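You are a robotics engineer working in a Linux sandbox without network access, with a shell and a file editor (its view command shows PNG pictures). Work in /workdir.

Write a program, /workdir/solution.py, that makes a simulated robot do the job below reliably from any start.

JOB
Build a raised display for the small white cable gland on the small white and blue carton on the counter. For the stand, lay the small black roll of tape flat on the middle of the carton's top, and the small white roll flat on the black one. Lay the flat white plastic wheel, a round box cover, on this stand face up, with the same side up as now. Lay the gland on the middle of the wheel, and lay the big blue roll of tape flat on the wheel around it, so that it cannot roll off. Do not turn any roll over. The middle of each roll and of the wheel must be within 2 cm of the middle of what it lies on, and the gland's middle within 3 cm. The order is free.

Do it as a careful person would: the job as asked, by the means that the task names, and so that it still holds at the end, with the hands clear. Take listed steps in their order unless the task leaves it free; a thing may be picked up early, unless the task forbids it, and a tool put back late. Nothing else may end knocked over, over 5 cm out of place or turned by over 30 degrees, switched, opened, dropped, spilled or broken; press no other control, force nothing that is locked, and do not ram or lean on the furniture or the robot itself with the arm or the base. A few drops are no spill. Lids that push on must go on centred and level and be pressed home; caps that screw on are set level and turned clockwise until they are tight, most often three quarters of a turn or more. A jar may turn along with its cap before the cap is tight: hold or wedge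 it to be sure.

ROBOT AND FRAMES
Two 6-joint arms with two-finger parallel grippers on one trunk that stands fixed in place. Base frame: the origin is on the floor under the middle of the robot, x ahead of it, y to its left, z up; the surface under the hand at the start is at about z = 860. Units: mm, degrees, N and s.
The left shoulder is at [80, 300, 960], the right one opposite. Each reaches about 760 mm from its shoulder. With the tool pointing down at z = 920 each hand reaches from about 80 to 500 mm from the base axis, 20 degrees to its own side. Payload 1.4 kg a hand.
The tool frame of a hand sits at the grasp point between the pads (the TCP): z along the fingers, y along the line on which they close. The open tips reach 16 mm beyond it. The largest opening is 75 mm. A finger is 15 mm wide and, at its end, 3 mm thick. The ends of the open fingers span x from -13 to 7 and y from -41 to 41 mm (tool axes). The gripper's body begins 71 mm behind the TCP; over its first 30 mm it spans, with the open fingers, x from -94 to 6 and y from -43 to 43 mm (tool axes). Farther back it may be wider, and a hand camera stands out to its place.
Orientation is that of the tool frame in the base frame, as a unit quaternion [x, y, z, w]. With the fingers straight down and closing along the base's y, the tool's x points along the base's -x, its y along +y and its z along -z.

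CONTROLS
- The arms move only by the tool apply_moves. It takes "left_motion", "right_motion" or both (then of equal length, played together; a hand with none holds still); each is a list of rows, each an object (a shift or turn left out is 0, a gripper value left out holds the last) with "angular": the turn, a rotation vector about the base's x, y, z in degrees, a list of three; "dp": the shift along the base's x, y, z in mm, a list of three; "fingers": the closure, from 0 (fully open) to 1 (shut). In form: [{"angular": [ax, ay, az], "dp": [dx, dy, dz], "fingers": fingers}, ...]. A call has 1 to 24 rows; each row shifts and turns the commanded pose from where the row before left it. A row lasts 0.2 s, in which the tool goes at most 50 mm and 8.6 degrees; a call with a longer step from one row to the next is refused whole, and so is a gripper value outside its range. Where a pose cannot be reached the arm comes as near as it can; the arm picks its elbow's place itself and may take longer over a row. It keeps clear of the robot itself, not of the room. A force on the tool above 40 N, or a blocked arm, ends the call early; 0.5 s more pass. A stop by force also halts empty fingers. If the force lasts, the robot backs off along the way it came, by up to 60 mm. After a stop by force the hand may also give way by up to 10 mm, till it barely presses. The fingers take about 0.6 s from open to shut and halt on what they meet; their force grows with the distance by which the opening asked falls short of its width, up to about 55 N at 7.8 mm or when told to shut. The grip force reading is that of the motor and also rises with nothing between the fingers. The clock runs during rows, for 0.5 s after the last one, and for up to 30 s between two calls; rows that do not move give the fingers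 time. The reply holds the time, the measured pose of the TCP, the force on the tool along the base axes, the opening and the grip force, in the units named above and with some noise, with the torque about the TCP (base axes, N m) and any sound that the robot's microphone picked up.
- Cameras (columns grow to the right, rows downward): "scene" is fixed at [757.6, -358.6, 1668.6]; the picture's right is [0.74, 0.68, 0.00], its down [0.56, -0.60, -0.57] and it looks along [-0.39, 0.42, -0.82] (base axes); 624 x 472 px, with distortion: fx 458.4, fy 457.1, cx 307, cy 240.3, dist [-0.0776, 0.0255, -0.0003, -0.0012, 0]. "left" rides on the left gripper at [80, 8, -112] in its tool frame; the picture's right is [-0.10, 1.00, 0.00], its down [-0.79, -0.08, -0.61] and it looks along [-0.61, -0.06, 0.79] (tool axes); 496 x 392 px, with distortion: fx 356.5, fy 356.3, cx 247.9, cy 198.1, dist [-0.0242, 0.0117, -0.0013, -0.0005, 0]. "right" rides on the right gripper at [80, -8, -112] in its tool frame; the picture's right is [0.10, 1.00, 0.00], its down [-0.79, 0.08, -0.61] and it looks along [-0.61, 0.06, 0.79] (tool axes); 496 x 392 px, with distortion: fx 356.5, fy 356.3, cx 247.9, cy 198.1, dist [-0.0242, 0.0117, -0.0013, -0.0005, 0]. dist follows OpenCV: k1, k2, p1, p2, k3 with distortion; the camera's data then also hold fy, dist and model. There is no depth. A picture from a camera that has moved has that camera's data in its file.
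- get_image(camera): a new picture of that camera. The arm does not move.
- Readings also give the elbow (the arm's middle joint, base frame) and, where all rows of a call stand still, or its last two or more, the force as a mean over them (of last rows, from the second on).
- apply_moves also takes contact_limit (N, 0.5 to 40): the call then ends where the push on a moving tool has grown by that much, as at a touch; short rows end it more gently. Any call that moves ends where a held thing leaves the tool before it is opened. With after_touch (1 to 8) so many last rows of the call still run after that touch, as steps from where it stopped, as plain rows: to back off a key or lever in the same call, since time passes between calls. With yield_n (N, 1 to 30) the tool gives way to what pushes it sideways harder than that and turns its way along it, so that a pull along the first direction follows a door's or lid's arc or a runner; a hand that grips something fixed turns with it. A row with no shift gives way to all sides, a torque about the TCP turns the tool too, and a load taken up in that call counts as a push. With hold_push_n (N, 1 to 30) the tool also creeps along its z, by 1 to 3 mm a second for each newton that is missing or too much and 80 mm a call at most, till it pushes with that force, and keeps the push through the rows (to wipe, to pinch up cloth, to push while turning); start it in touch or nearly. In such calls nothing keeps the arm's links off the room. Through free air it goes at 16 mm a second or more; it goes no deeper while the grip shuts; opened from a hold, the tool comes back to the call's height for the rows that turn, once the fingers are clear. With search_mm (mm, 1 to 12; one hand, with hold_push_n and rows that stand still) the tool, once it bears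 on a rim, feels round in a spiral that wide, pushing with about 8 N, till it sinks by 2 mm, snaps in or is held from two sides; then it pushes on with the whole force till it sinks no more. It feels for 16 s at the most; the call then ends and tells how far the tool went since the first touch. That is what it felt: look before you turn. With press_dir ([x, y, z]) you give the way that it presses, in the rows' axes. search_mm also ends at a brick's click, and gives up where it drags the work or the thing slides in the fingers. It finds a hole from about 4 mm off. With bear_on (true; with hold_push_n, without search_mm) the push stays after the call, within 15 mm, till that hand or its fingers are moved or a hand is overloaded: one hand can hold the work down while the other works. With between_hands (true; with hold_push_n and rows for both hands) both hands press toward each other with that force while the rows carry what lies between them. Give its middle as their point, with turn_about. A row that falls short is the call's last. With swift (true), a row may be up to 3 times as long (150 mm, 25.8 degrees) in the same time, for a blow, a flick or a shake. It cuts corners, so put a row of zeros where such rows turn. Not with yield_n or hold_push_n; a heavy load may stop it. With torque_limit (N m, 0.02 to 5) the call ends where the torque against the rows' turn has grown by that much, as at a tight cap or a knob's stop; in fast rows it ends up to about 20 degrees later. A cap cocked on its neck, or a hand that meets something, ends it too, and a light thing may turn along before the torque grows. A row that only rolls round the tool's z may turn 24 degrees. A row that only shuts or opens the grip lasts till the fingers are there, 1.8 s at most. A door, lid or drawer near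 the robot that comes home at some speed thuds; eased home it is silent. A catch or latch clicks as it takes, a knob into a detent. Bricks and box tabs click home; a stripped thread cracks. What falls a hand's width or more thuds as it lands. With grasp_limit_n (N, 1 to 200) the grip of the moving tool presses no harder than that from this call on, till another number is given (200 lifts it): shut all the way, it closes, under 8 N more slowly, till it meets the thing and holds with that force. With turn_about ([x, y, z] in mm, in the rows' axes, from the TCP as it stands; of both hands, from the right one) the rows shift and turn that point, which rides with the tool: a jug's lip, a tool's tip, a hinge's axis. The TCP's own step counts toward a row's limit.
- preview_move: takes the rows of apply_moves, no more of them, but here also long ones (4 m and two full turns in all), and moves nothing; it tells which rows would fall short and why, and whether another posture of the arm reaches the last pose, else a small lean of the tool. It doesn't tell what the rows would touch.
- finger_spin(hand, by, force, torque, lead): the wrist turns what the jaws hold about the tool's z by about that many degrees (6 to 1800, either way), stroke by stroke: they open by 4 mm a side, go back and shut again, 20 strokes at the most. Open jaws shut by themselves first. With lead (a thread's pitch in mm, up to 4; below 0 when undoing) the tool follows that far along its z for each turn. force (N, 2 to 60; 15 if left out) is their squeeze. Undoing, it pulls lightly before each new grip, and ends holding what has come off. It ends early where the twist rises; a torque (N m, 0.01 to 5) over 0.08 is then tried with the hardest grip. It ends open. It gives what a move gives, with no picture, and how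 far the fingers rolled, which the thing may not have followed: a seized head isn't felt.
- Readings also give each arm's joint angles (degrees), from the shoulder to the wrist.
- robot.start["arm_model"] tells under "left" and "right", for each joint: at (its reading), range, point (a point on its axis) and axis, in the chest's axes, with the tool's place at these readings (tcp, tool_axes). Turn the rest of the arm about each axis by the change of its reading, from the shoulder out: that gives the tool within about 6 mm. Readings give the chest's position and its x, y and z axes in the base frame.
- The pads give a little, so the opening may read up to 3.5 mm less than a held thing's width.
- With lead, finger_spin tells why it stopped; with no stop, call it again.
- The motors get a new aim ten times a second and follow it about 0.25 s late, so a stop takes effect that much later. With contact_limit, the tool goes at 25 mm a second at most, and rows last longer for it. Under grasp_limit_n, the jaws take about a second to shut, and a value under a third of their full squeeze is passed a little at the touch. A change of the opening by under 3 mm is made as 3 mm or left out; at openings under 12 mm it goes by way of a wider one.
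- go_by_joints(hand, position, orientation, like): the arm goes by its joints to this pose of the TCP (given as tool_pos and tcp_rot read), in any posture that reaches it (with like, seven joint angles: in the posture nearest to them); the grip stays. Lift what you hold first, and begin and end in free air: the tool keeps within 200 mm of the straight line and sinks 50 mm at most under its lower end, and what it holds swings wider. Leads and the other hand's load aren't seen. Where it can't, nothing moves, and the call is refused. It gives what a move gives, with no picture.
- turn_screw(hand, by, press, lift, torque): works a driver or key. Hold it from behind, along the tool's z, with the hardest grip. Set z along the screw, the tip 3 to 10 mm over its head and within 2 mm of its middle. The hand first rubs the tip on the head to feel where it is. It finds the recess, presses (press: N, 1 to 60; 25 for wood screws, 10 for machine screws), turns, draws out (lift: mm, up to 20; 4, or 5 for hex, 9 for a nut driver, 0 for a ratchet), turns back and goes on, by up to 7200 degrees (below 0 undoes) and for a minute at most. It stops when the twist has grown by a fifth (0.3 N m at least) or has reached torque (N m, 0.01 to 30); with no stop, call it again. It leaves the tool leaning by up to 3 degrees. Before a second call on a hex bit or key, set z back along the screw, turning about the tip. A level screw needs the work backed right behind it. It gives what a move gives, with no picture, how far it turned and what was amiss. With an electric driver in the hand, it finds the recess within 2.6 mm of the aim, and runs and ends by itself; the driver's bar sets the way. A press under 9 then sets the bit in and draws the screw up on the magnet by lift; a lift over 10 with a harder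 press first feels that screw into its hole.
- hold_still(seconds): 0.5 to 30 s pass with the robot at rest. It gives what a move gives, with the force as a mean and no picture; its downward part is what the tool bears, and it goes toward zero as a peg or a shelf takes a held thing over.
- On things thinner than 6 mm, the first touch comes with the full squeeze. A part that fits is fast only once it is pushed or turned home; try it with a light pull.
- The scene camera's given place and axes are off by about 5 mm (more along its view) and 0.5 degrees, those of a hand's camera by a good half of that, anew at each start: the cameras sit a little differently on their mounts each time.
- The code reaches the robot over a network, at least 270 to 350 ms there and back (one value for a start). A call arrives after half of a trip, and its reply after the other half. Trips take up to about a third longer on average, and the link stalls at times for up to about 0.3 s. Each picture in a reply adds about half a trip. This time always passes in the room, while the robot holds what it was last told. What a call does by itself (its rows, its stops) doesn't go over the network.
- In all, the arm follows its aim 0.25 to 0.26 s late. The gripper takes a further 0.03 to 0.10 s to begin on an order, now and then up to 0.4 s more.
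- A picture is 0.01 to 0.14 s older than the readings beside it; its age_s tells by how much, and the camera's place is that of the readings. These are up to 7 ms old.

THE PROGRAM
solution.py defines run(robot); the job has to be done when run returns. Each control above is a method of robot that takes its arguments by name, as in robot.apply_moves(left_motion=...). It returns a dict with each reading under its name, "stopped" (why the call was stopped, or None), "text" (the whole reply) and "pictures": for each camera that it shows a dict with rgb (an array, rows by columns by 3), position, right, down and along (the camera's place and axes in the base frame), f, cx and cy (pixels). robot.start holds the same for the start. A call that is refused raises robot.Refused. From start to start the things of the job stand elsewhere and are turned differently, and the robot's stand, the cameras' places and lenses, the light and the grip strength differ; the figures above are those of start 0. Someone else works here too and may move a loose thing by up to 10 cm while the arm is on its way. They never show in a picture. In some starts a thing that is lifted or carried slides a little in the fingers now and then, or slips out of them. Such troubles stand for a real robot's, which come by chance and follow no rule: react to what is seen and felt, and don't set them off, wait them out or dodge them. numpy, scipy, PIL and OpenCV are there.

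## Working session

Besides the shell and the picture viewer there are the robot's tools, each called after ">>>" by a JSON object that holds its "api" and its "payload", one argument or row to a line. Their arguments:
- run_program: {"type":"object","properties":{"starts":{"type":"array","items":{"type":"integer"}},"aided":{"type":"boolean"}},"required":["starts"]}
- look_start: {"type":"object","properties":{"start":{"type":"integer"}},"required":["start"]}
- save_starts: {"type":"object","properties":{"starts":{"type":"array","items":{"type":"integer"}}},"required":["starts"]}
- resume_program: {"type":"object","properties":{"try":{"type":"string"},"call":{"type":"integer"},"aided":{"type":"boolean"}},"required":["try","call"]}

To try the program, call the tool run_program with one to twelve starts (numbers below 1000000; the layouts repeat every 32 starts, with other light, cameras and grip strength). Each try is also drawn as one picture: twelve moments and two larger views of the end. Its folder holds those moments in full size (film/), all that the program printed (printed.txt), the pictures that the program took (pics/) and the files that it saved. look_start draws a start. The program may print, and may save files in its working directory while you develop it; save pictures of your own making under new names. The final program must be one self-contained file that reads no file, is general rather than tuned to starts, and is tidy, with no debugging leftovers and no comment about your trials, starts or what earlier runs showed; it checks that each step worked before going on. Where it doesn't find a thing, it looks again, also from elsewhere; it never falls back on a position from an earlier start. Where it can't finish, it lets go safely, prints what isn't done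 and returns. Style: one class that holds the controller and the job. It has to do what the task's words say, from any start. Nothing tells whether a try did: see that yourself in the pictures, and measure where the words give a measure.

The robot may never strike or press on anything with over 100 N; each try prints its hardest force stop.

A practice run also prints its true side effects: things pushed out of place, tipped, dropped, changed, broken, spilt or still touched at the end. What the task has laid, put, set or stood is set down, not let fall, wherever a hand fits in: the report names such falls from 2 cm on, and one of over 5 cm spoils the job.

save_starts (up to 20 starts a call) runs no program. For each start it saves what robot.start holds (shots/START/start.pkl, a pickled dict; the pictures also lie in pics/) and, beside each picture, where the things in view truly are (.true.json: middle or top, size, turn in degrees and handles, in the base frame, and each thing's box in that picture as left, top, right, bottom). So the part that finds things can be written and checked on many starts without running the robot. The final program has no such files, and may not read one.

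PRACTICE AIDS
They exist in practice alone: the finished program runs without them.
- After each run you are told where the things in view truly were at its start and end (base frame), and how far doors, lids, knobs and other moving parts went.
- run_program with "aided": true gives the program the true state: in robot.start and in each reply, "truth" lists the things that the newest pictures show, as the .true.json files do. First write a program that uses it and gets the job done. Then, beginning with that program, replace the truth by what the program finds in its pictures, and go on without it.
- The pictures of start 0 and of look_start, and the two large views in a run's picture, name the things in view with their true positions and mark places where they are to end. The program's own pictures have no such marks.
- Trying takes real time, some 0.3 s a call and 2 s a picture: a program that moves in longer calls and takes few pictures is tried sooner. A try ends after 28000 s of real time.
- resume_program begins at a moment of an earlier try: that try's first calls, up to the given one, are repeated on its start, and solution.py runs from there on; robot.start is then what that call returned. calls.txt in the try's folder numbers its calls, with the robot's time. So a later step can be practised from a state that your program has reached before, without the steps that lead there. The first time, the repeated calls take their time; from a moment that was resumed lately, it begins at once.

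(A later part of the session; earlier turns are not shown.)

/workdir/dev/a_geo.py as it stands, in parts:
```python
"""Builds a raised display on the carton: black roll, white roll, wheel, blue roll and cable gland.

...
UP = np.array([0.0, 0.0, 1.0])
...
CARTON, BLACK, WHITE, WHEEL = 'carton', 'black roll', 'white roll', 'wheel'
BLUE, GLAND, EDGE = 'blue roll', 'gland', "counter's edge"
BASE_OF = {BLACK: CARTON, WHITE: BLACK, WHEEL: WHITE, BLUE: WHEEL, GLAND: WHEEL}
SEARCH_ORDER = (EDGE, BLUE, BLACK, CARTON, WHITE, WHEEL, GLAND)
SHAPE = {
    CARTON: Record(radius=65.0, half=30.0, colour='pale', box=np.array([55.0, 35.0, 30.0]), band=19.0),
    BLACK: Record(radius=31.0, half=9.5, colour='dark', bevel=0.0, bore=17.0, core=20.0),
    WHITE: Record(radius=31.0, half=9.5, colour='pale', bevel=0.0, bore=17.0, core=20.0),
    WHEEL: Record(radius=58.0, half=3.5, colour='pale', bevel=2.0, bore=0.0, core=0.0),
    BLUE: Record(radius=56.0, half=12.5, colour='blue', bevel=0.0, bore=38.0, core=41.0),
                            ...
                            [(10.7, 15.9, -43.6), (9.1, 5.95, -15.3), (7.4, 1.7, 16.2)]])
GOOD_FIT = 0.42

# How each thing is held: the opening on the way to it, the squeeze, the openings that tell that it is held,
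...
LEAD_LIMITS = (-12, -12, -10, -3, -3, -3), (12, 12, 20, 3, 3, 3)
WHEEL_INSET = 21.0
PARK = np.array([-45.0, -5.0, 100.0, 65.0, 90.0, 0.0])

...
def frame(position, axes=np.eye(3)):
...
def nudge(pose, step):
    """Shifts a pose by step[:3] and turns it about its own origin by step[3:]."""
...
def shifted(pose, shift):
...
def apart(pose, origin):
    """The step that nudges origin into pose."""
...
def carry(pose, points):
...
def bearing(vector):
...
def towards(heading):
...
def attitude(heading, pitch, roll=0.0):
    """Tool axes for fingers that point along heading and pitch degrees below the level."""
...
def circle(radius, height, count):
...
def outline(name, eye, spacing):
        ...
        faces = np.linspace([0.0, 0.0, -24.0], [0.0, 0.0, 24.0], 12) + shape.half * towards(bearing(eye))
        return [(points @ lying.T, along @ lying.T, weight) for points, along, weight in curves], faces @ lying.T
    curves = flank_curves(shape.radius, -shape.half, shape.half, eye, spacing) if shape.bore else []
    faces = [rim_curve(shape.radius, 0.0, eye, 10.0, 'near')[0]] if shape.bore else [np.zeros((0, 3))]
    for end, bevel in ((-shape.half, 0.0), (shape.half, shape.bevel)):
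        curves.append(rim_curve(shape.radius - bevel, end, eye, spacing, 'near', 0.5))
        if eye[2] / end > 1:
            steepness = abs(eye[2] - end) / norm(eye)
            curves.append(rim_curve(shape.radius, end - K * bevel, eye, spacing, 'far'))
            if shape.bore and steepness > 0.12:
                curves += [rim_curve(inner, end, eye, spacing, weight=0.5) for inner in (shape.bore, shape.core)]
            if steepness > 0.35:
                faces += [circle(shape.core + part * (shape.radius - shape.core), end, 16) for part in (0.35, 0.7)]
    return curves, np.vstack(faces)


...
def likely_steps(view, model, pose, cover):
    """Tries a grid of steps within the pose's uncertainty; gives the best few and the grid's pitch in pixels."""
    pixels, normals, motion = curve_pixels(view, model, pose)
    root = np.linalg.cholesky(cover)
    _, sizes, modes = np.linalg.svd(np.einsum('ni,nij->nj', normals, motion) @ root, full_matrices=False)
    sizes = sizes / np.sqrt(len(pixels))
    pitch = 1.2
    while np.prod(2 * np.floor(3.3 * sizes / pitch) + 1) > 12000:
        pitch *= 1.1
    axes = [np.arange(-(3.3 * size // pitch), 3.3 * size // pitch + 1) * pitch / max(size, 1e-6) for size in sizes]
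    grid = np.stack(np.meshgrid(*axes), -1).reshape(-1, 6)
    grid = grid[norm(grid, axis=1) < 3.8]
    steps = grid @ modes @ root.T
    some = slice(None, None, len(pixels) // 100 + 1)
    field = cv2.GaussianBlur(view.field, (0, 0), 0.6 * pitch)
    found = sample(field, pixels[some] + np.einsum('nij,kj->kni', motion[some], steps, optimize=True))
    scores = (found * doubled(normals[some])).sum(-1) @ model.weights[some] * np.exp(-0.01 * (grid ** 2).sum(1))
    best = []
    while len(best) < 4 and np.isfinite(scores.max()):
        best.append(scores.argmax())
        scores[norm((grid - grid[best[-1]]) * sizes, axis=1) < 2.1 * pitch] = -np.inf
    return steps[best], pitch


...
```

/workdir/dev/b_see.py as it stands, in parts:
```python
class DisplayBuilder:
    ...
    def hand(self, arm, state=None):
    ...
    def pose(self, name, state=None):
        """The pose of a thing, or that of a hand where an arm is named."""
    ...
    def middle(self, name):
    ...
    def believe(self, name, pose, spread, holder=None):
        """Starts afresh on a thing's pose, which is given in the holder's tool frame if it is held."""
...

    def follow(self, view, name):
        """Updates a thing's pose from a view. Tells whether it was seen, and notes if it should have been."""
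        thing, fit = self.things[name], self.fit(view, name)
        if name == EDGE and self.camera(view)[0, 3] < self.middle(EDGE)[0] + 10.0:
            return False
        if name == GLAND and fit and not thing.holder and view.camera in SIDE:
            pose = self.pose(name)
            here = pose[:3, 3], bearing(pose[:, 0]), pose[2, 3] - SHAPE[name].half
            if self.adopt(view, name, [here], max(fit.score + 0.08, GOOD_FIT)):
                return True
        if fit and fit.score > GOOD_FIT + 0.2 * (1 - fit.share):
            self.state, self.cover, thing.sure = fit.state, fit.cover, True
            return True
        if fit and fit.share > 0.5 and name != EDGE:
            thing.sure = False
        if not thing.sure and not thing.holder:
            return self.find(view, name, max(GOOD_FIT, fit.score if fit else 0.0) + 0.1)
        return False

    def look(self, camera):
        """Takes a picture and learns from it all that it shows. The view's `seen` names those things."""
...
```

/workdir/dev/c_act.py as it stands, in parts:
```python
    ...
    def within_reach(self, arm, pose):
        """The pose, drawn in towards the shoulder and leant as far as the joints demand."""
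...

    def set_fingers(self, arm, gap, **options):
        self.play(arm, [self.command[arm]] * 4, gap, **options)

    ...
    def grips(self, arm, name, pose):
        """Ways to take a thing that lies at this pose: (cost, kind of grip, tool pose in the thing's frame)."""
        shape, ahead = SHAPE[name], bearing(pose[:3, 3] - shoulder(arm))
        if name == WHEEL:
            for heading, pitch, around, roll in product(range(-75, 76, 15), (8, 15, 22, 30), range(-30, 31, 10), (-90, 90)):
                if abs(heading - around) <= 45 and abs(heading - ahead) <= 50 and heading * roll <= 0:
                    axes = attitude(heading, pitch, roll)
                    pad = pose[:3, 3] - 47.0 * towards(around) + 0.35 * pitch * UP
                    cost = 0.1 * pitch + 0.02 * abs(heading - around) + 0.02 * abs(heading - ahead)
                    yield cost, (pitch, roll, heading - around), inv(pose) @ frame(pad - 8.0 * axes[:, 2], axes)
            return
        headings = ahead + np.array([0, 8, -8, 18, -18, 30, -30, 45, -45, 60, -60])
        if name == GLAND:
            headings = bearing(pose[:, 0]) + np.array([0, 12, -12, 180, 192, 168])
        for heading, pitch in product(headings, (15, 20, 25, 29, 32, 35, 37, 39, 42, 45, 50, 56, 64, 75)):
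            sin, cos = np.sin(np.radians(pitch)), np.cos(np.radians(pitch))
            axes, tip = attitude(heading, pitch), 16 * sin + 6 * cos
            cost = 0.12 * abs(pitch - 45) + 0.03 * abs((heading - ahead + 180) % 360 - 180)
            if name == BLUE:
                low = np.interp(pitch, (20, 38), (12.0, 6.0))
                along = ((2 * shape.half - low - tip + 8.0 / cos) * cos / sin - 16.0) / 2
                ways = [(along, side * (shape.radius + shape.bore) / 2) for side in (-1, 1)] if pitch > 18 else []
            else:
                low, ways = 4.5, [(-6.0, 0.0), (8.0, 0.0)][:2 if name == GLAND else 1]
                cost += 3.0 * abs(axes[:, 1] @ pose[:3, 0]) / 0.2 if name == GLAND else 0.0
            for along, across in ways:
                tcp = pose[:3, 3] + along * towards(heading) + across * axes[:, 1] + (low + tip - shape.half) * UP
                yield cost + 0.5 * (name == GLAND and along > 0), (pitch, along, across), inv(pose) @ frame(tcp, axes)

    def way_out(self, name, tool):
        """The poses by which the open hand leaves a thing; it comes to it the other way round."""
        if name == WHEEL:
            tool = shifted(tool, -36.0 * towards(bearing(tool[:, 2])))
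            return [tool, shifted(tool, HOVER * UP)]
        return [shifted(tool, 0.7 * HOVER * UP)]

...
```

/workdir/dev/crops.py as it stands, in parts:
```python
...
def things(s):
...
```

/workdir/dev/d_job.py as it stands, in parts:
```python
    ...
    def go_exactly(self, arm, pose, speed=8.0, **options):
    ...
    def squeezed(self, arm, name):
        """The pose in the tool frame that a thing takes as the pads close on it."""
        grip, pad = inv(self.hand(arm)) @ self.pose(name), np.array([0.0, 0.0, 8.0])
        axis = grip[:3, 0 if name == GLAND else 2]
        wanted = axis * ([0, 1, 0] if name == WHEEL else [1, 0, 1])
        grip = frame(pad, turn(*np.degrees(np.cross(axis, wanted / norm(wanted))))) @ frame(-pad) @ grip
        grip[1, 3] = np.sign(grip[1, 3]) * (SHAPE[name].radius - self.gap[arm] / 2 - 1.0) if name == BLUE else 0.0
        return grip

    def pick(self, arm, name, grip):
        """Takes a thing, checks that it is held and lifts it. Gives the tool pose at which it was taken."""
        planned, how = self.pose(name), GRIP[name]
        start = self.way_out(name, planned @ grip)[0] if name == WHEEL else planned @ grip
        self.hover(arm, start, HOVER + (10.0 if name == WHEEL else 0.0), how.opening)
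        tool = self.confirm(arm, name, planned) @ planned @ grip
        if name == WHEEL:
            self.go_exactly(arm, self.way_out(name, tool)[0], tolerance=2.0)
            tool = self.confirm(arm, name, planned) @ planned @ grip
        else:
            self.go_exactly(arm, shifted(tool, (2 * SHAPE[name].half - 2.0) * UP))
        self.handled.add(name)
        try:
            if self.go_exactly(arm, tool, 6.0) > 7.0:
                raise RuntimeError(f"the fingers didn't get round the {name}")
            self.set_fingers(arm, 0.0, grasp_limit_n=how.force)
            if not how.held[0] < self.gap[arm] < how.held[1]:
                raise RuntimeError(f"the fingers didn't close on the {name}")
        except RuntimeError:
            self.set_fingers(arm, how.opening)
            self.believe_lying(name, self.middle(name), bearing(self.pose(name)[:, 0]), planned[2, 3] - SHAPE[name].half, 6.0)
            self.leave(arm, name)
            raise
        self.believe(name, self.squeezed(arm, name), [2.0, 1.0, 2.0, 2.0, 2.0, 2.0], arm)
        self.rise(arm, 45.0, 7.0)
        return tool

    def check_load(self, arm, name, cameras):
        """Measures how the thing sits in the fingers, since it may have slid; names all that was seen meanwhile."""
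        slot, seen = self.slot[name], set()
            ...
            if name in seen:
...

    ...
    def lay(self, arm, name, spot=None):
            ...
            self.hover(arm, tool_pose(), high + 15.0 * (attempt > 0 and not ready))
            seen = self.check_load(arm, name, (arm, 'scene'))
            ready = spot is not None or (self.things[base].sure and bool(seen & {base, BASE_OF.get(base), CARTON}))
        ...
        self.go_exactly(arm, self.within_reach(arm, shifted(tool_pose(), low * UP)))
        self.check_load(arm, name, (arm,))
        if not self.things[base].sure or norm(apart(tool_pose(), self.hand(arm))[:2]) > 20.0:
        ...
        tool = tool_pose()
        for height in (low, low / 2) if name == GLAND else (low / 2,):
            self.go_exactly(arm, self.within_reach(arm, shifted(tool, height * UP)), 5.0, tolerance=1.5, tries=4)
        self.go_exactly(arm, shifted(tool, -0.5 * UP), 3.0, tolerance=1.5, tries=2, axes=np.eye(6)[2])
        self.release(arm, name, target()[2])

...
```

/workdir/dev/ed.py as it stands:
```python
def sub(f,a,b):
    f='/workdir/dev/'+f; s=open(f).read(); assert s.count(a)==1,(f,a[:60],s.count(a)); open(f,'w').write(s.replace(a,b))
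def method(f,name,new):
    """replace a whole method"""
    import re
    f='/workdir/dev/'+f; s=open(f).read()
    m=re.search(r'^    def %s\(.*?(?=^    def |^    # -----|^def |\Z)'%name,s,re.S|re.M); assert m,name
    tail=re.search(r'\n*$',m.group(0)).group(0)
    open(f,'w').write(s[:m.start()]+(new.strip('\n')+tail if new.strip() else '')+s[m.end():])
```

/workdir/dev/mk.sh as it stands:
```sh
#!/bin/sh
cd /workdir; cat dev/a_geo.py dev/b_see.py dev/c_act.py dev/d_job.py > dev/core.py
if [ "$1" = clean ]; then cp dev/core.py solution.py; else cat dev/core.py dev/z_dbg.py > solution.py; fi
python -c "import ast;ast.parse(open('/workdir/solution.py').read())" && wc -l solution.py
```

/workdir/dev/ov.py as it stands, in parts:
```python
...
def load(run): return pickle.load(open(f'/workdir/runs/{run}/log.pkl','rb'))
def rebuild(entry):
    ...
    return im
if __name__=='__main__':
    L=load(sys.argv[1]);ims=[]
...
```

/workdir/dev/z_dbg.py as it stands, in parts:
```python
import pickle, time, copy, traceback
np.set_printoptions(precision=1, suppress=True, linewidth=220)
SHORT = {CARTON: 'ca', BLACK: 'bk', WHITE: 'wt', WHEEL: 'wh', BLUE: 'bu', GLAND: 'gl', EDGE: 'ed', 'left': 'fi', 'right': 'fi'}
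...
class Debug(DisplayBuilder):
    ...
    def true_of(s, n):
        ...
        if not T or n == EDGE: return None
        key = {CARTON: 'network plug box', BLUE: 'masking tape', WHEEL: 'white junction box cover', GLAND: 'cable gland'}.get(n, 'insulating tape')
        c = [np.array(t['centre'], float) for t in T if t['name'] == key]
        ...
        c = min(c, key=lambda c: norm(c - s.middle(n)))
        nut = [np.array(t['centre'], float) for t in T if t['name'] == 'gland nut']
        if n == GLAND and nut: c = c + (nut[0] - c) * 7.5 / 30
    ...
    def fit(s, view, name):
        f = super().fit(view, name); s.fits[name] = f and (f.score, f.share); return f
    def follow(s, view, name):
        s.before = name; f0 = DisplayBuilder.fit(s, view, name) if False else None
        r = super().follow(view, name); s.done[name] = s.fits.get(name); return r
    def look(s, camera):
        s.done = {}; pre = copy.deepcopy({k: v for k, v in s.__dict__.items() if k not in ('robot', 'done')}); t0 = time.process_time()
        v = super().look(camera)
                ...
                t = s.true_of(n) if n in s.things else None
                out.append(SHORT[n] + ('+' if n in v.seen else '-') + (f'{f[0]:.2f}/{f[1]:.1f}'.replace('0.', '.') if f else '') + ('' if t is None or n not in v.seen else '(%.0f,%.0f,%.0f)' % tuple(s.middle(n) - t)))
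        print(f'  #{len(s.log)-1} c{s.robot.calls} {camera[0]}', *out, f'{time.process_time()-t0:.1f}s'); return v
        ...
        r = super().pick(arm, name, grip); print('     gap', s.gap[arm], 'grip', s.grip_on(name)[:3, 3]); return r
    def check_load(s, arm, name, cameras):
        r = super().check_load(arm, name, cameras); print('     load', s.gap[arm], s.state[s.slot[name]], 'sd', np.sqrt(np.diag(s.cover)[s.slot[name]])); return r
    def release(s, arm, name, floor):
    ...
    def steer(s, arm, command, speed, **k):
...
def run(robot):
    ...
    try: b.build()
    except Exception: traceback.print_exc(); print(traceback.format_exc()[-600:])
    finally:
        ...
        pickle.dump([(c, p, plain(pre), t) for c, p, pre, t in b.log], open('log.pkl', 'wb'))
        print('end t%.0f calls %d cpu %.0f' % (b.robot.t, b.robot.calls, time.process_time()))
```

View /workdir/viz/ov.png

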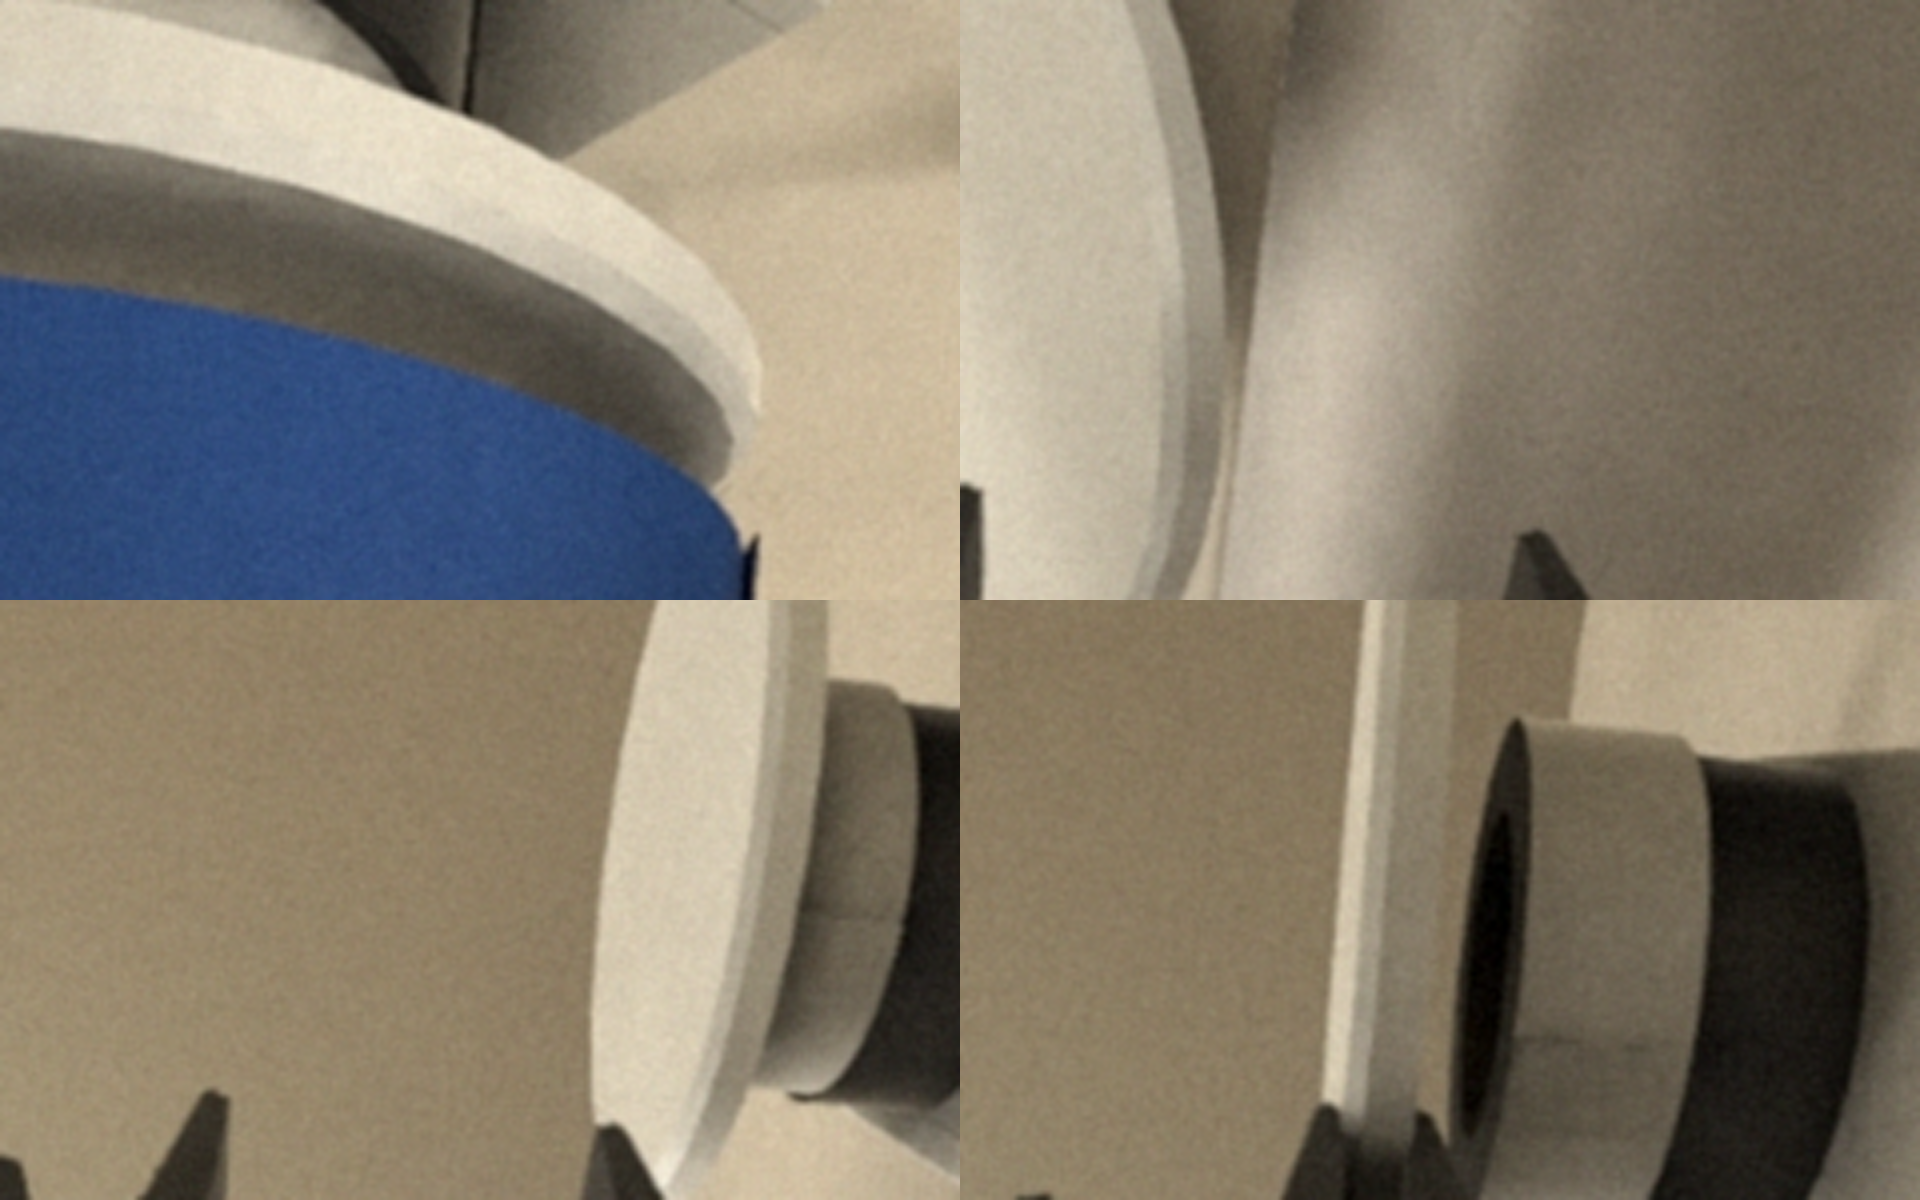

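```bash
cd /workdir/dev; python - <<'E'
from ed import *
sub('a_geo.py',"K = 0.5\n","")
sub('a_geo.py',"end - K * bevel","end - bevel / 2")
sub('a_geo.py',"GOOD_FIT = 0.42\n","GOOD_FIT, CLEAR_FIT = 0.42, 0.75\n")
sub('a_geo.py',"WHEEL_INSET = 21.0\n","WHEEL_INSET, WHEEL_BITE = 21.0, 19.0\n")
sub('a_geo.py',"""    best = []
    while len(best) < 4 and""","""    best = [norm(grid, axis=1).argmin()]
    while len(best) < 5 and""")
sub('b_see.py',"""    def follow(self, view, name):
""","""    def loose_fit(self, view, name):
        \"\"\"Fits a thing as if it had slid in the fingers or been nudged where it lies.\"\"\"
        kept, slot = self.cover, self.slot[name]
        slide = [6.0, 0.5, 6.0, 3.0, 7.0, 3.0] if self.things[name].holder else [5.0, 5.0, 0, 0, 0, 5.0 * (name in LONG)]
        self.cover = kept.copy()
        self.cover[slot, slot] += np.square(slide)
        fit, self.cover = self.fit(view, name), kept
        return fit

    def follow(self, view, name):
""")
sub('a_geo.py',"SHAPE = {\n","LONG = (CARTON, GLAND)\nSHAPE = {\n")
sub('b_see.py',"""        if fit and fit.score > GOOD_FIT + 0.2 * (1 - fit.share):
""","""        if fit and fit.score < CLEAR_FIT and name != EDGE:
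            loose = self.loose_fit(view, name)
            fit = loose if loose and loose.score > max(fit.score, GOOD_FIT + 0.2 * (1 - fit.share)) + 0.1 else fit
        if fit and fit.score > GOOD_FIT + 0.2 * (1 - fit.share):
""")
sub('c_act.py',"""                    axes = attitude(heading, pitch, roll)
                    pad = pose[:3, 3] - 47.0 * towards(around) + 0.35 * pitch * UP
                    cost = 0.1 * pitch + 0.02 * abs(heading - around) + 0.02 * abs(heading - ahead)
                    yield cost, (pitch, roll, heading - around), inv(pose) @ frame(pad - 8.0 * axes[:, 2], axes)
""","""                    rim = pose[:3, 3] - shape.radius * towards(around) - shape.half * UP
                    tcp = rim + attitude(heading, pitch) @ [-5.0 - 0.42 * pitch, 0.0, WHEEL_BITE - 16.0]
                    cost = 0.1 * pitch + 0.02 * abs(heading - around) + 0.02 * abs(heading - ahead)
                    yield cost, (pitch, roll, heading - around), inv(pose) @ frame(tcp, attitude(heading, pitch, roll))
""")
sub('c_act.py',"-36.0 * towards(bearing(tool[:, 2]))","-44.0 * towards(bearing(tool[:, 2]))")
sub('c_act.py',"""    def set_fingers(self""","""    def touch_down(self, arm, pose):
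        \"\"\"Lowers the tool in small steps till it is at the pose or stops following; gives the height that is left.\"\"\"
        slack = 20.0
        while True:
            error = apart(pose, self.hand(arm))
            if error[2] > -0.5 or slack <= 0:
                return -error[2]
            step = 0.5 * np.clip(error, -3.0, 3.0) * (error[2] < -3.0)
            step[2] = np.clip(error[2], -3.0, -1.5)
            self.steer(arm, nudge(self.command[arm], step), 3.0)
            sunk = apart(pose, self.hand(arm))[2] - error[2]
            slack = np.clip(-error[2], 4.0, 8.0) if sunk > -0.4 * step[2] else slack + step[2]

    def set_fingers(self""")
sub('d_job.py',"""        grip, pad = inv(self.hand(arm)) @ self.pose(name), np.array([0.0, 0.0, 8.0])
""","""        grip, pad = inv(self.hand(arm)) @ self.pose(name), np.array([0.0, 0.0, 8.0])
        if name == WHEEL:
            pad = min(carry(grip, circle(SHAPE[name].radius, -SHAPE[name].half, 72)), key=norm)
""")
sub('d_job.py',"""        self.believe(name, self.squeezed(arm, name), [2.0, 1.0, 2.0, 2.0, 2.0, 2.0], arm)
""","""        shift = 4.0 if name == WHEEL else 2.0
        self.believe(name, self.squeezed(arm, name), [shift, 1.0, shift, 2.0, 2.0, 2.0], arm)
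""")
method('d_job.py','check_load','''
    def check_load(self, arm, name):
        """Measures how the thing sits in the fingers, since it may have slid; names all that was seen meanwhile."""
        slot = self.slot[name]
        self.cover[slot, slot] += np.square([2.0, 0.4, 2.0, 1.0, 2.0, 1.0])
        return self.look('scene').seen | self.look(arm).seen
''')
sub('d_job.py',"seen = self.check_load(arm, name, (arm, 'scene'))","seen = self.check_load(arm, name)")
sub('d_job.py',"self.check_load(arm, name, (arm,))","self.check_load(arm, name)")
sub('d_job.py',"""        for height in (low, low / 2) if name == GLAND else (low / 2,):
            self.go_exactly(arm, self.within_reach(arm, shifted(tool, height * UP)), 5.0, tolerance=1.5, tries=4)
        self.go_exactly(arm, shifted(tool, -0.5 * UP), 3.0, tolerance=1.5, tries=2, axes=np.eye(6)[2])
""","""        for height in (low, low / 2) if low > 20.0 else (low,):
            self.go_exactly(arm, self.within_reach(arm, shifted(tool, height * UP)), 5.0, tolerance=1.5, tries=4)
        self.touch_down(arm, shifted(tool, -0.5 * UP))
""")
sub('z_dbg.py',"""    def check_load(s, arm, name, cameras):
        r = super().check_load(arm, name, cameras);""","""    def touch_down(s, arm, pose):
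        c = s.robot.calls; r = super().touch_down(arm, pose); print(f'     touch n{s.robot.calls-c} {apart(s.hand(arm), pose)} lead{apart(s.command[arm], s.reading[arm])[:3]}'); return r
    def check_load(s, arm, name):
        r = super().check_load(arm, name);""")
sub('z_dbg.py',"""        f = super().fit(view, name); s.fits[name] = f and (f.score, f.share); return f""","""        f = super().fit(view, name)
        if f and f.score > (s.fits.get(name) or (-9,))[0]: s.fits[name] = (f.score, f.share)
        return f""")
sub('z_dbg.py',"""        s.before = name; f0 = DisplayBuilder.fit(s, view, name) if False else None
""","""        s.fits.pop(name, None)
""")
sub('z_dbg.py',"s.done = {}; pre","s.done = {}; s.fits.clear(); pre")
sub('z_dbg.py',"""        print('end t%.0f""","""        for n in BASE_OF: print('final', n, b.middle(n) if n in b.things else None)
        print('end t%.0f""")
# the run's reply shows only the tail of the output: keep the detail in a file
s=open('z_dbg.py').read()
s=s.replace("np.set_printoptions(","""import builtins
_out = open('detail.txt', 'w', buffering=1)
def print(*a, **k):
    builtins.print(*a, file=_out)
    if str(a[0]).startswith(('Setback', 'Not done', 'Done', 'end t', 'Traceback')): builtins.print(*a)
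np.set_printoptions(""",1).replace("        for n in BASE_OF: print('final', n, b.middle(n) if n in b.things else None)\n","").replace("except Exception: traceback.print_exc(); print(traceback.format_exc()[-600:])","except Exception: print('Traceback', traceback.format_exc()[-900:])")
open('z_dbg.py','w').write(s)
E
cd ..; dev/mk.sh; cat > dev/replay.py <<'E'
import sys; sys.path.insert(0,'/workdir/dev')
from ov import *
import time
SHORT = {CARTON: 'ca', BLACK: 'bk', WHITE: 'wt', WHEEL: 'wh', BLUE: 'bu', GLAND: 'gl', EDGE: 'ed'}
def true_of(s,T,n):
    if not T or n == EDGE: return None
    key = {CARTON: 'network plug box', BLUE: 'masking tape', WHEEL: 'white junction box cover', GLAND: 'cable gland'}.get(n, 'insulating tape')
    c = [np.array(t['centre'], float) for t in T if t['name'] == key]
    if not c: return None
    c = min(c, key=lambda c: norm(c - s.middle(n)))
    nut = [np.array(t['centre'], float) for t in T if t['name'] == 'gland nut']
    return c + (nut[0] - c) * 7.5 / 30 if n == GLAND and nut else c
if __name__=='__main__':
  L=load(sys.argv[1]);F=DisplayBuilder.fit
  for i in range(int(sys.argv[2]),min(len(L),int(sys.argv[3])+1)):
    b=rebuild(L[i]);sc={}
    def fit(view,name):
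        f=F(b,view,name)
        if f: sc[name]=max(sc.get(name,(-9,)),(f.score,f.share))
        return f
    b.fit=fit;t=time.time();v=b.look(L[i][0]);out=[]
    for n in SEARCH_ORDER:
        if n in sc:
            T=true_of(b,L[i][3],n) if n in v.seen else None
            out.append(SHORT[n]+'-+'[n in v.seen]+('%.2f/%.1f'%sc[n]).replace('0.','.')+('' if T is None else '(%.0f,%.0f,%.0f)'%tuple(b.middle(n)-T)))
    print(i,L[i][0][0],*out,'%.1fs'%(time.time()-t))
E
python dev/replay.py 011_start2 26 39
```

```text
1406 solution.py
26 r bu+.82/.4(-3,-2,1) wh+.93/.4(-4,-2,1) 0.2s
27 s ed+.97/.9 bu+.85/1.0(-3,-2,1) bk+.61/.5(-2,-2,0) ca+.62/.9(-3,-1,-0) wt+.68/1.0(-2,-2,1) wh+.79/1.0(-4,-2,0) gl+.77/1.0(-6,-1,-1) 0.4s
28 r ed-.62/.2 bk+.68/.6(-3,-2,0) ca+.78/.9(-3,-2,-0) wt+.65/1.0(-2,-2,1) wh+.68/.8(-4,-1,1) 0.5s
29 r bk+.77/.7(-3,-2,0) ca+.74/.9(-3,-2,-0) wt+.70/1.0(-3,-2,1) wh+.64/.7(-4,-1,1) 0.5s
30 r bk+.73/.3(-2,-2,0) ca+.71/.5(-3,-2,-0) wt+.79/1.0(-2,-2,1) wh+.77/.5(-6,-14,2) 0.6s
31 s ed+.98/.8 bu+.88/.7(-3,-2,1) bk-.15/.2 ca+.56/.6(-3,-2,-0) wh+.78/1.0(-3,-1,1) gl+.77/1.0(-6,-1,-1) 0.4s
32 r bk+.69/.3(-3,-2,0) ca+.71/.6(-3,-2,-0) wt+.74/.8(-2,-2,1) wh+.80/.5(-4,-14,1) 0.7s
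33 r bk+.67/.4(-3,-3,0) ca+.73/.6(-3,-2,-0) wh+.91/.6(-3,-5,1) 0.4s
34 s ed+.98/1.0 bu+.85/1.0(-4,-3,1) ca+.62/.4(-3,-3,-0) wh+.78/1.0(-3,-3,1) gl+.76/1.0(-5,-2,-1) 0.3s
35 r bu+.87/.8(-4,-3,1) bk+.90/.5(-3,-3,0) ca+.79/.4(-3,-3,-0) wt+.74/.3(-3,-3,1) 0.4s
36 r bu+.91/.6(-4,-3,1) wh+.81/.3(-4,-3,1) gl-.60/.4 0.4s
37 s ed+.98/.7 bu+.74/.7(-2,-3,2) ca+.61/.4(-3,-3,-0) wh+.68/.7(-3,-3,1) gl+.76/1.0(-5,-2,-1) 0.4s
38 r bu+.90/.6(-5,-5,2) wh+.76/.3(-3,-2,1) gl+.56/1.0(-5,-2,-1) 0.5s
39 r bu+.92/.6(-5,-5,1) wh+.75/.3(-3,-2,1) gl+.54/1.0(-5,-2,-1) 0.4s
```

>>> {"api": "run_program", "payload": {
  "starts": [2,0,3],
  "aided": true
}}

```text
start 2: the program ran to its end; ended at 249 s after 111 calls; force stops 0; side effects: none; picture: runs/012_start2/film.png
truly, at the start (base frame, mm): insulating tape middle [474.0, 46.0, 869.0], turned -146.0 degrees; network plug box middle [581.0, 24.0, 890.0], turned -85.0 degrees; insulating tape middle [455.0, 187.0, 869.0], turned 12.0 degrees; white junction box cover middle [420.0, -120.0, 863.0], turned -90.0 degrees; cable gland middle [568.0, 200.0, 870.0], turned -91.0 degrees; masking tape middle [581.0, -168.0, 872.0], turned -153.0 degrees; gland nut middle [538.0, 201.0, 868.0], turned -91.0 degrees; remote control middle [555.0, -406.0, 871.0], turned -92.0 degrees; remote all views button middle [580.0, -407.0, 882.0], slid to -0.0 (shut 0.0, open 2.0); remote power button middle [610.0, -397.0, 882.0], slid to -0.0 (shut 0.0, open 2.0); remote view button middle [610.0, -419.0, 882.0], slid to -0.0 (shut 0.0, open 2.0); left cupboard left door middle [372.0, 343.0, 448.0], turned to 0.0 degrees (shut 0.0, open 95.0)
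truly, at the end (base frame, mm): insulating tape middle [582.0, 24.0, 929.0], turned -141.0 degrees; network plug box middle [581.0, 24.0, 890.0], turned -85.0 degrees; insulating tape middle [585.0, 21.0, 948.0], turned 1.0 degrees; white junction box cover middle [420.0, -120.0, 863.0], turned -90.0 degrees; cable gland middle [568.0, 200.0, 870.0], turned -91.0 degrees; masking tape middle [581.0, -168.0, 872.0], turned -153.0 degrees; remote forward button middle [499.0, -417.0, 882.0], slid to -0.0 (shut 0.0, open 1.0); remote play button middle [499.0, -404.0, 882.0], slid to -0.0 (shut 0.0, open 1.0); remote plus button middle [512.0, -417.0, 882.0], slid to -0.0 (shut 0.0, open 1.0); remote zero button middle [512.0, -404.0, 882.0], slid to -0.0 (shut 0.0, open 1.0); remote nine button middle [525.0, -418.0, 882.0], slid to -0.0 (shut 0.0, open 1.0); remote eight button middle [525.0, -405.0, 882.0], slid to -0.0 (shut 0.0, open 1.0); remote six button middle [538.0, -418.0, 882.0], slid to -0.0 (shut 0.0, open 1.0); remote three button middle [551.0, -419.0, 882.0], slid to -0.0 (shut 0.0, open 1.0); remote control middle [555.0, -406.0, 871.0], turned -92.0 degrees; remote all views button middle [580.0, -407.0, 882.0], slid to -0.0 (shut 0.0, open 2.0)
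truly, parts that move: remote all views button slides from 0 (shut) to 2 (open) mm: -0 at the start, -0 to -0 on the way, -0 at the end; remote power button slides from 0 (shut) to 2 (open) mm: -0 at the start, -0 to -0 on the way, -0 at the end; remote view button slides from 0 (shut) to 2 (open) mm: -0 at the start, -0 to -0 on the way, -0 at the end; left cupboard left door turns from 0 (shut) to 95 (open) degrees: 0 at the start, 0 to 0 on the way, 0 at the end; remote forward button slides from 0 (shut) to 1 (open) mm: -0 at the start, -0 to -0 on the way, -0 at the end; remote play button slides from 0 (shut) to 1 (open) mm: -0 at the start, -0 to -0 on the way, -0 at the end; remote rewind button slides from 0 (shut) to 1 (open) mm: -0 at the start, -0 to -0 on the way, -0 at the end; remote zero button slides from 0 (shut) to 1 (open) mm: -0 at the start, -0 to -0 on the way, -0 at the end
Setback: the black roll wasn't where it had been seen.
Setback: no way was found to draw the wheel to the counter's edge.
Setback: no way was found to draw the wheel to the counter's edge.
Setback: no way was found to draw the wheel to the counter's edge.
Setback: no way was found to draw the wheel to the counter's edge.
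Setback: no way was found to draw the wheel to the counter's edge.
Setback: no way was found to draw the wheel to the counter's edge.
Setback: no way was found to draw the wheel to the counter's edge.
Not done: the wheel is not in its place on the white roll.
Not done: the blue roll is not in its place on the wheel.
Not done: the gland is not in its place on the wheel.
end t209 calls 111 cpu 53

start 0: the program ran to its end; ended at 532 s after 294 calls; force stops 0; side effects: none; picture: runs/012_start0/film.png
truly, at the start (base frame, mm): insulating tape middle [471.0, 24.0, 869.0], turned -74.0 degrees; network plug box middle [624.0, 101.0, 890.0], turned 54.0 degrees; insulating tape middle [523.0, 299.0, 869.0], turned 131.0 degrees; white junction box cover middle [470.0, -120.0, 863.0], turned -90.0 degrees; cable gland middle [618.0, 200.0, 870.0], turned -91.0 degrees; masking tape middle [659.0, -71.0, 872.0], turned 176.0 degrees; remote rewind button middle [549.0, -391.0, 882.0], slid to -0.0 (shut 0.0, open 1.0); remote play button middle [549.0, -404.0, 882.0], slid to -0.0 (shut 0.0, open 1.0); remote minus button middle [562.0, -392.0, 882.0], slid to -0.0 (shut 0.0, open 1.0); remote forward button middle [549.0, -417.0, 882.0], slid to -0.0 (shut 0.0, open 1.0); remote zero button middle [562.0, -404.0, 882.0], slid to -0.0 (shut 0.0, open 1.0); remote seven button middle [575.0, -392.0, 882.0], slid to -0.0 (shut 0.0, open 1.0); remote plus button middle [562.0, -417.0, 882.0], slid to -0.0 (shut 0.0, open 1.0); remote eight button middle [575.0, -405.0, 882.0], slid to -0.0 (shut 0.0, open 1.0); remote four button middle [588.0, -392.0, 882.0], slid to -0.0 (shut 0.0, open 1.0); gland nut middle [588.0, 201.0, 868.0], turned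 -91.0 degrees
truly, at the end (base frame, mm): network plug box middle [624.0, 101.0, 890.0], turned 55.0 degrees; white junction box cover middle [633.0, 99.0, 961.0], turned -55.0 degrees; cable gland middle [648.0, 92.0, 974.0], turned -110.0 degrees; masking tape middle [635.0, 98.0, 977.0], turned -132.0 degrees; remote forward button middle [549.0, -417.0, 882.0], slid to -0.0 (shut 0.0, open 1.0); remote play button middle [549.0, -404.0, 882.0], slid to -0.0 (shut 0.0, open 1.0); remote rewind button middle [549.0, -391.0, 882.0], slid to -0.0 (shut 0.0, open 1.0); remote plus button middle [562.0, -417.0, 882.0], slid to -0.0 (shut 0.0, open 1.0); remote zero button middle [562.0, -404.0, 882.0], slid to -0.0 (shut 0.0, open 1.0); remote minus button middle [562.0, -392.0, 882.0], slid to -0.0 (shut 0.0, open 1.0); remote eight button middle [575.0, -405.0, 882.0], slid to -0.0 (shut 0.0, open 1.0); remote seven button middle [575.0, -392.0, 882.0], slid to -0.0 (shut 0.0, open 1.0); remote four button middle [588.0, -392.0, 882.0], slid to -0.0 (shut 0.0, open 1.0); remote control middle [605.0, -406.0, 871.0], turned -92.0 degrees
truly, parts that move: remote rewind button slides from 0 (shut) to 1 (open) mm: -0 at the start, -0 to -0 on the way, -0 at the end; remote play button slides from 0 (shut) to 1 (open) mm: -0 at the start, -0 to -0 on the way, -0 at the end; remote minus button slides from 0 (shut) to 1 (open) mm: -0 at the start, -0 to -0 on the way, -0 at the end; remote forward button slides from 0 (shut) to 1 (open) mm: -0 at the start, -0 to -0 on the way, -0 at the end; remote zero button slides from 0 (shut) to 1 (open) mm: -0 at the start, -0 to -0 on the way, -0 at the end; remote seven button slides from 0 (shut) to 1 (open) mm: -0 at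 the start, -0 to -0 on the way, -0 at the end; remote plus button slides from 0 (shut) to 1 (open) mm: -0 at the start, -0 to -0 on the way, -0 at the end; remote eight button slides from 0 (shut) to 1 (open) mm: -0 at the start, -0 to -0 on the way, -0 at the end
Done. Off the middle: black roll 4 mm, white roll 4 mm, wheel 3 mm, blue roll 0 mm, gland 7 mm.
end t531 calls 294 cpu 38

start 3: the program ran to its end; ended at 252 s after 112 calls; force stops 0; side effects: none; picture: runs/012_start3/film.png
truly, at the start (base frame, mm): insulating tape middle [529.0, 107.0, 869.0], turned 126.0 degrees; network plug box middle [626.0, -6.0, 890.0], turned -167.0 degrees; insulating tape middle [441.0, 287.0, 869.0], turned 130.0 degrees; white junction box cover middle [420.0, -70.0, 863.0], turned -90.0 degrees; cable gland middle [568.0, 250.0, 870.0], turned -91.0 degrees; masking tape middle [665.0, -239.0, 872.0], turned 171.0 degrees; remote forward button middle [499.0, -367.0, 882.0], slid to -0.0 (shut 0.0, open 1.0); remote zero button middle [512.0, -354.0, 882.0], slid to -0.0 (shut 0.0, open 1.0); remote plus button middle [512.0, -367.0, 882.0], slid to -0.0 (shut 0.0, open 1.0); remote eight button middle [525.0, -355.0, 882.0], slid to -0.0 (shut 0.0, open 1.0); gland nut middle [538.0, 251.0, 868.0], turned -91.0 degrees; remote five button middle [538.0, -355.0, 882.0], slid to -0.0 (shut 0.0, open 1.0); remote six button middle [538.0, -368.0, 882.0], slid to -0.0 (shut 0.0, open 1.0); remote two button middle [551.0, -356.0, 882.0], slid to -0.0 (shut 0.0, open 1.0); remote three button middle [551.0, -369.0, 882.0], slid to -0.0 (shut 0.0, open 1.0); remote control middle [555.0, -356.0, 871.0], turned -92.0 degrees
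truly, at the end (base frame, mm): insulating tape middle [630.0, -5.0, 929.0], turned 108.0 degrees; network plug box middle [626.0, -6.0, 890.0], turned -167.0 degrees; insulating tape middle [633.0, -7.0, 948.0], turned 104.0 degrees; white junction box cover middle [420.0, -70.0, 863.0], turned -90.0 degrees; cable gland middle [568.0, 250.0, 870.0], turned -91.0 degrees; masking tape middle [665.0, -239.0, 872.0], turned 171.0 degrees; remote forward button middle [499.0, -367.0, 882.0], slid to -0.0 (shut 0.0, open 1.0); remote plus button middle [512.0, -367.0, 882.0], slid to -0.0 (shut 0.0, open 1.0); remote zero button middle [512.0, -354.0, 882.0], slid to -0.0 (shut 0.0, open 1.0); remote eight button middle [525.0, -355.0, 882.0], slid to -0.0 (shut 0.0, open 1.0); remote six button middle [538.0, -368.0, 882.0], slid to -0.0 (shut 0.0, open 1.0); remote five button middle [538.0, -355.0, 882.0], slid to -0.0 (shut 0.0, open 1.0); remote three button middle [551.0, -369.0, 882.0], slid to -0.0 (shut 0.0, open 1.0); remote two button middle [551.0, -356.0, 882.0], slid to -0.0 (shut 0.0, open 1.0); remote control middle [555.0, -356.0, 871.0], turned -92.0 degrees; remote all views button middle [580.0, -357.0, 882.0], slid to -0.0 (shut 0.0, open 2.0)
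truly, parts that move: remote forward button slides from 0 (shut) to 1 (open) mm: -0 at the start, -0 to -0 on the way, -0 at the end; remote zero button slides from 0 (shut) to 1 (open) mm: -0 at the start, -0 to -0 on the way, -0 at the end; remote plus button slides from 0 (shut) to 1 (open) mm: -0 at the start, -0 to -0 on the way, -0 at the end; remote eight button slides from 0 (shut) to 1 (open) mm: -0 at the start, -0 to -0 on the way, -0 at the end; remote five button slides from 0 (shut) to 1 (open) mm: -0 at the start, -0 to -0 on the way, -0 at the end; remote six button slides from 0 (shut) to 1 (open) mm: -0 at the start, -0 to -0 on the way, -0 at the end; remote two button slides from 0 (shut) to 1 (open) mm: -0 at the start, -0 to -0 on the way, -0 at the end; remote three button slides from 0 (shut) to 1 (open) mm: -0 at the start, -0 to -0 on the way, -0 at the end
Setback: no way was found to draw the wheel to the counter's edge.
Setback: no way was found to draw the wheel to the counter's edge.
Setback: no way was found to draw the wheel to the counter's edge.
Setback: no way was found to draw the wheel to the counter's edge.
Setback: no way was found to draw the wheel to the counter's edge.
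Setback: no way was found to draw the wheel to the counter's edge.
Setback: no way was found to draw the wheel to the counter's edge.
Setback: no way was found to draw the wheel to the counter's edge.
Not done: the wheel is not in its place on the white roll.
Not done: the blue roll is not in its place on the wheel.
Not done: the gland is not in its place on the wheel.
end t204 calls 112 cpu 56
```

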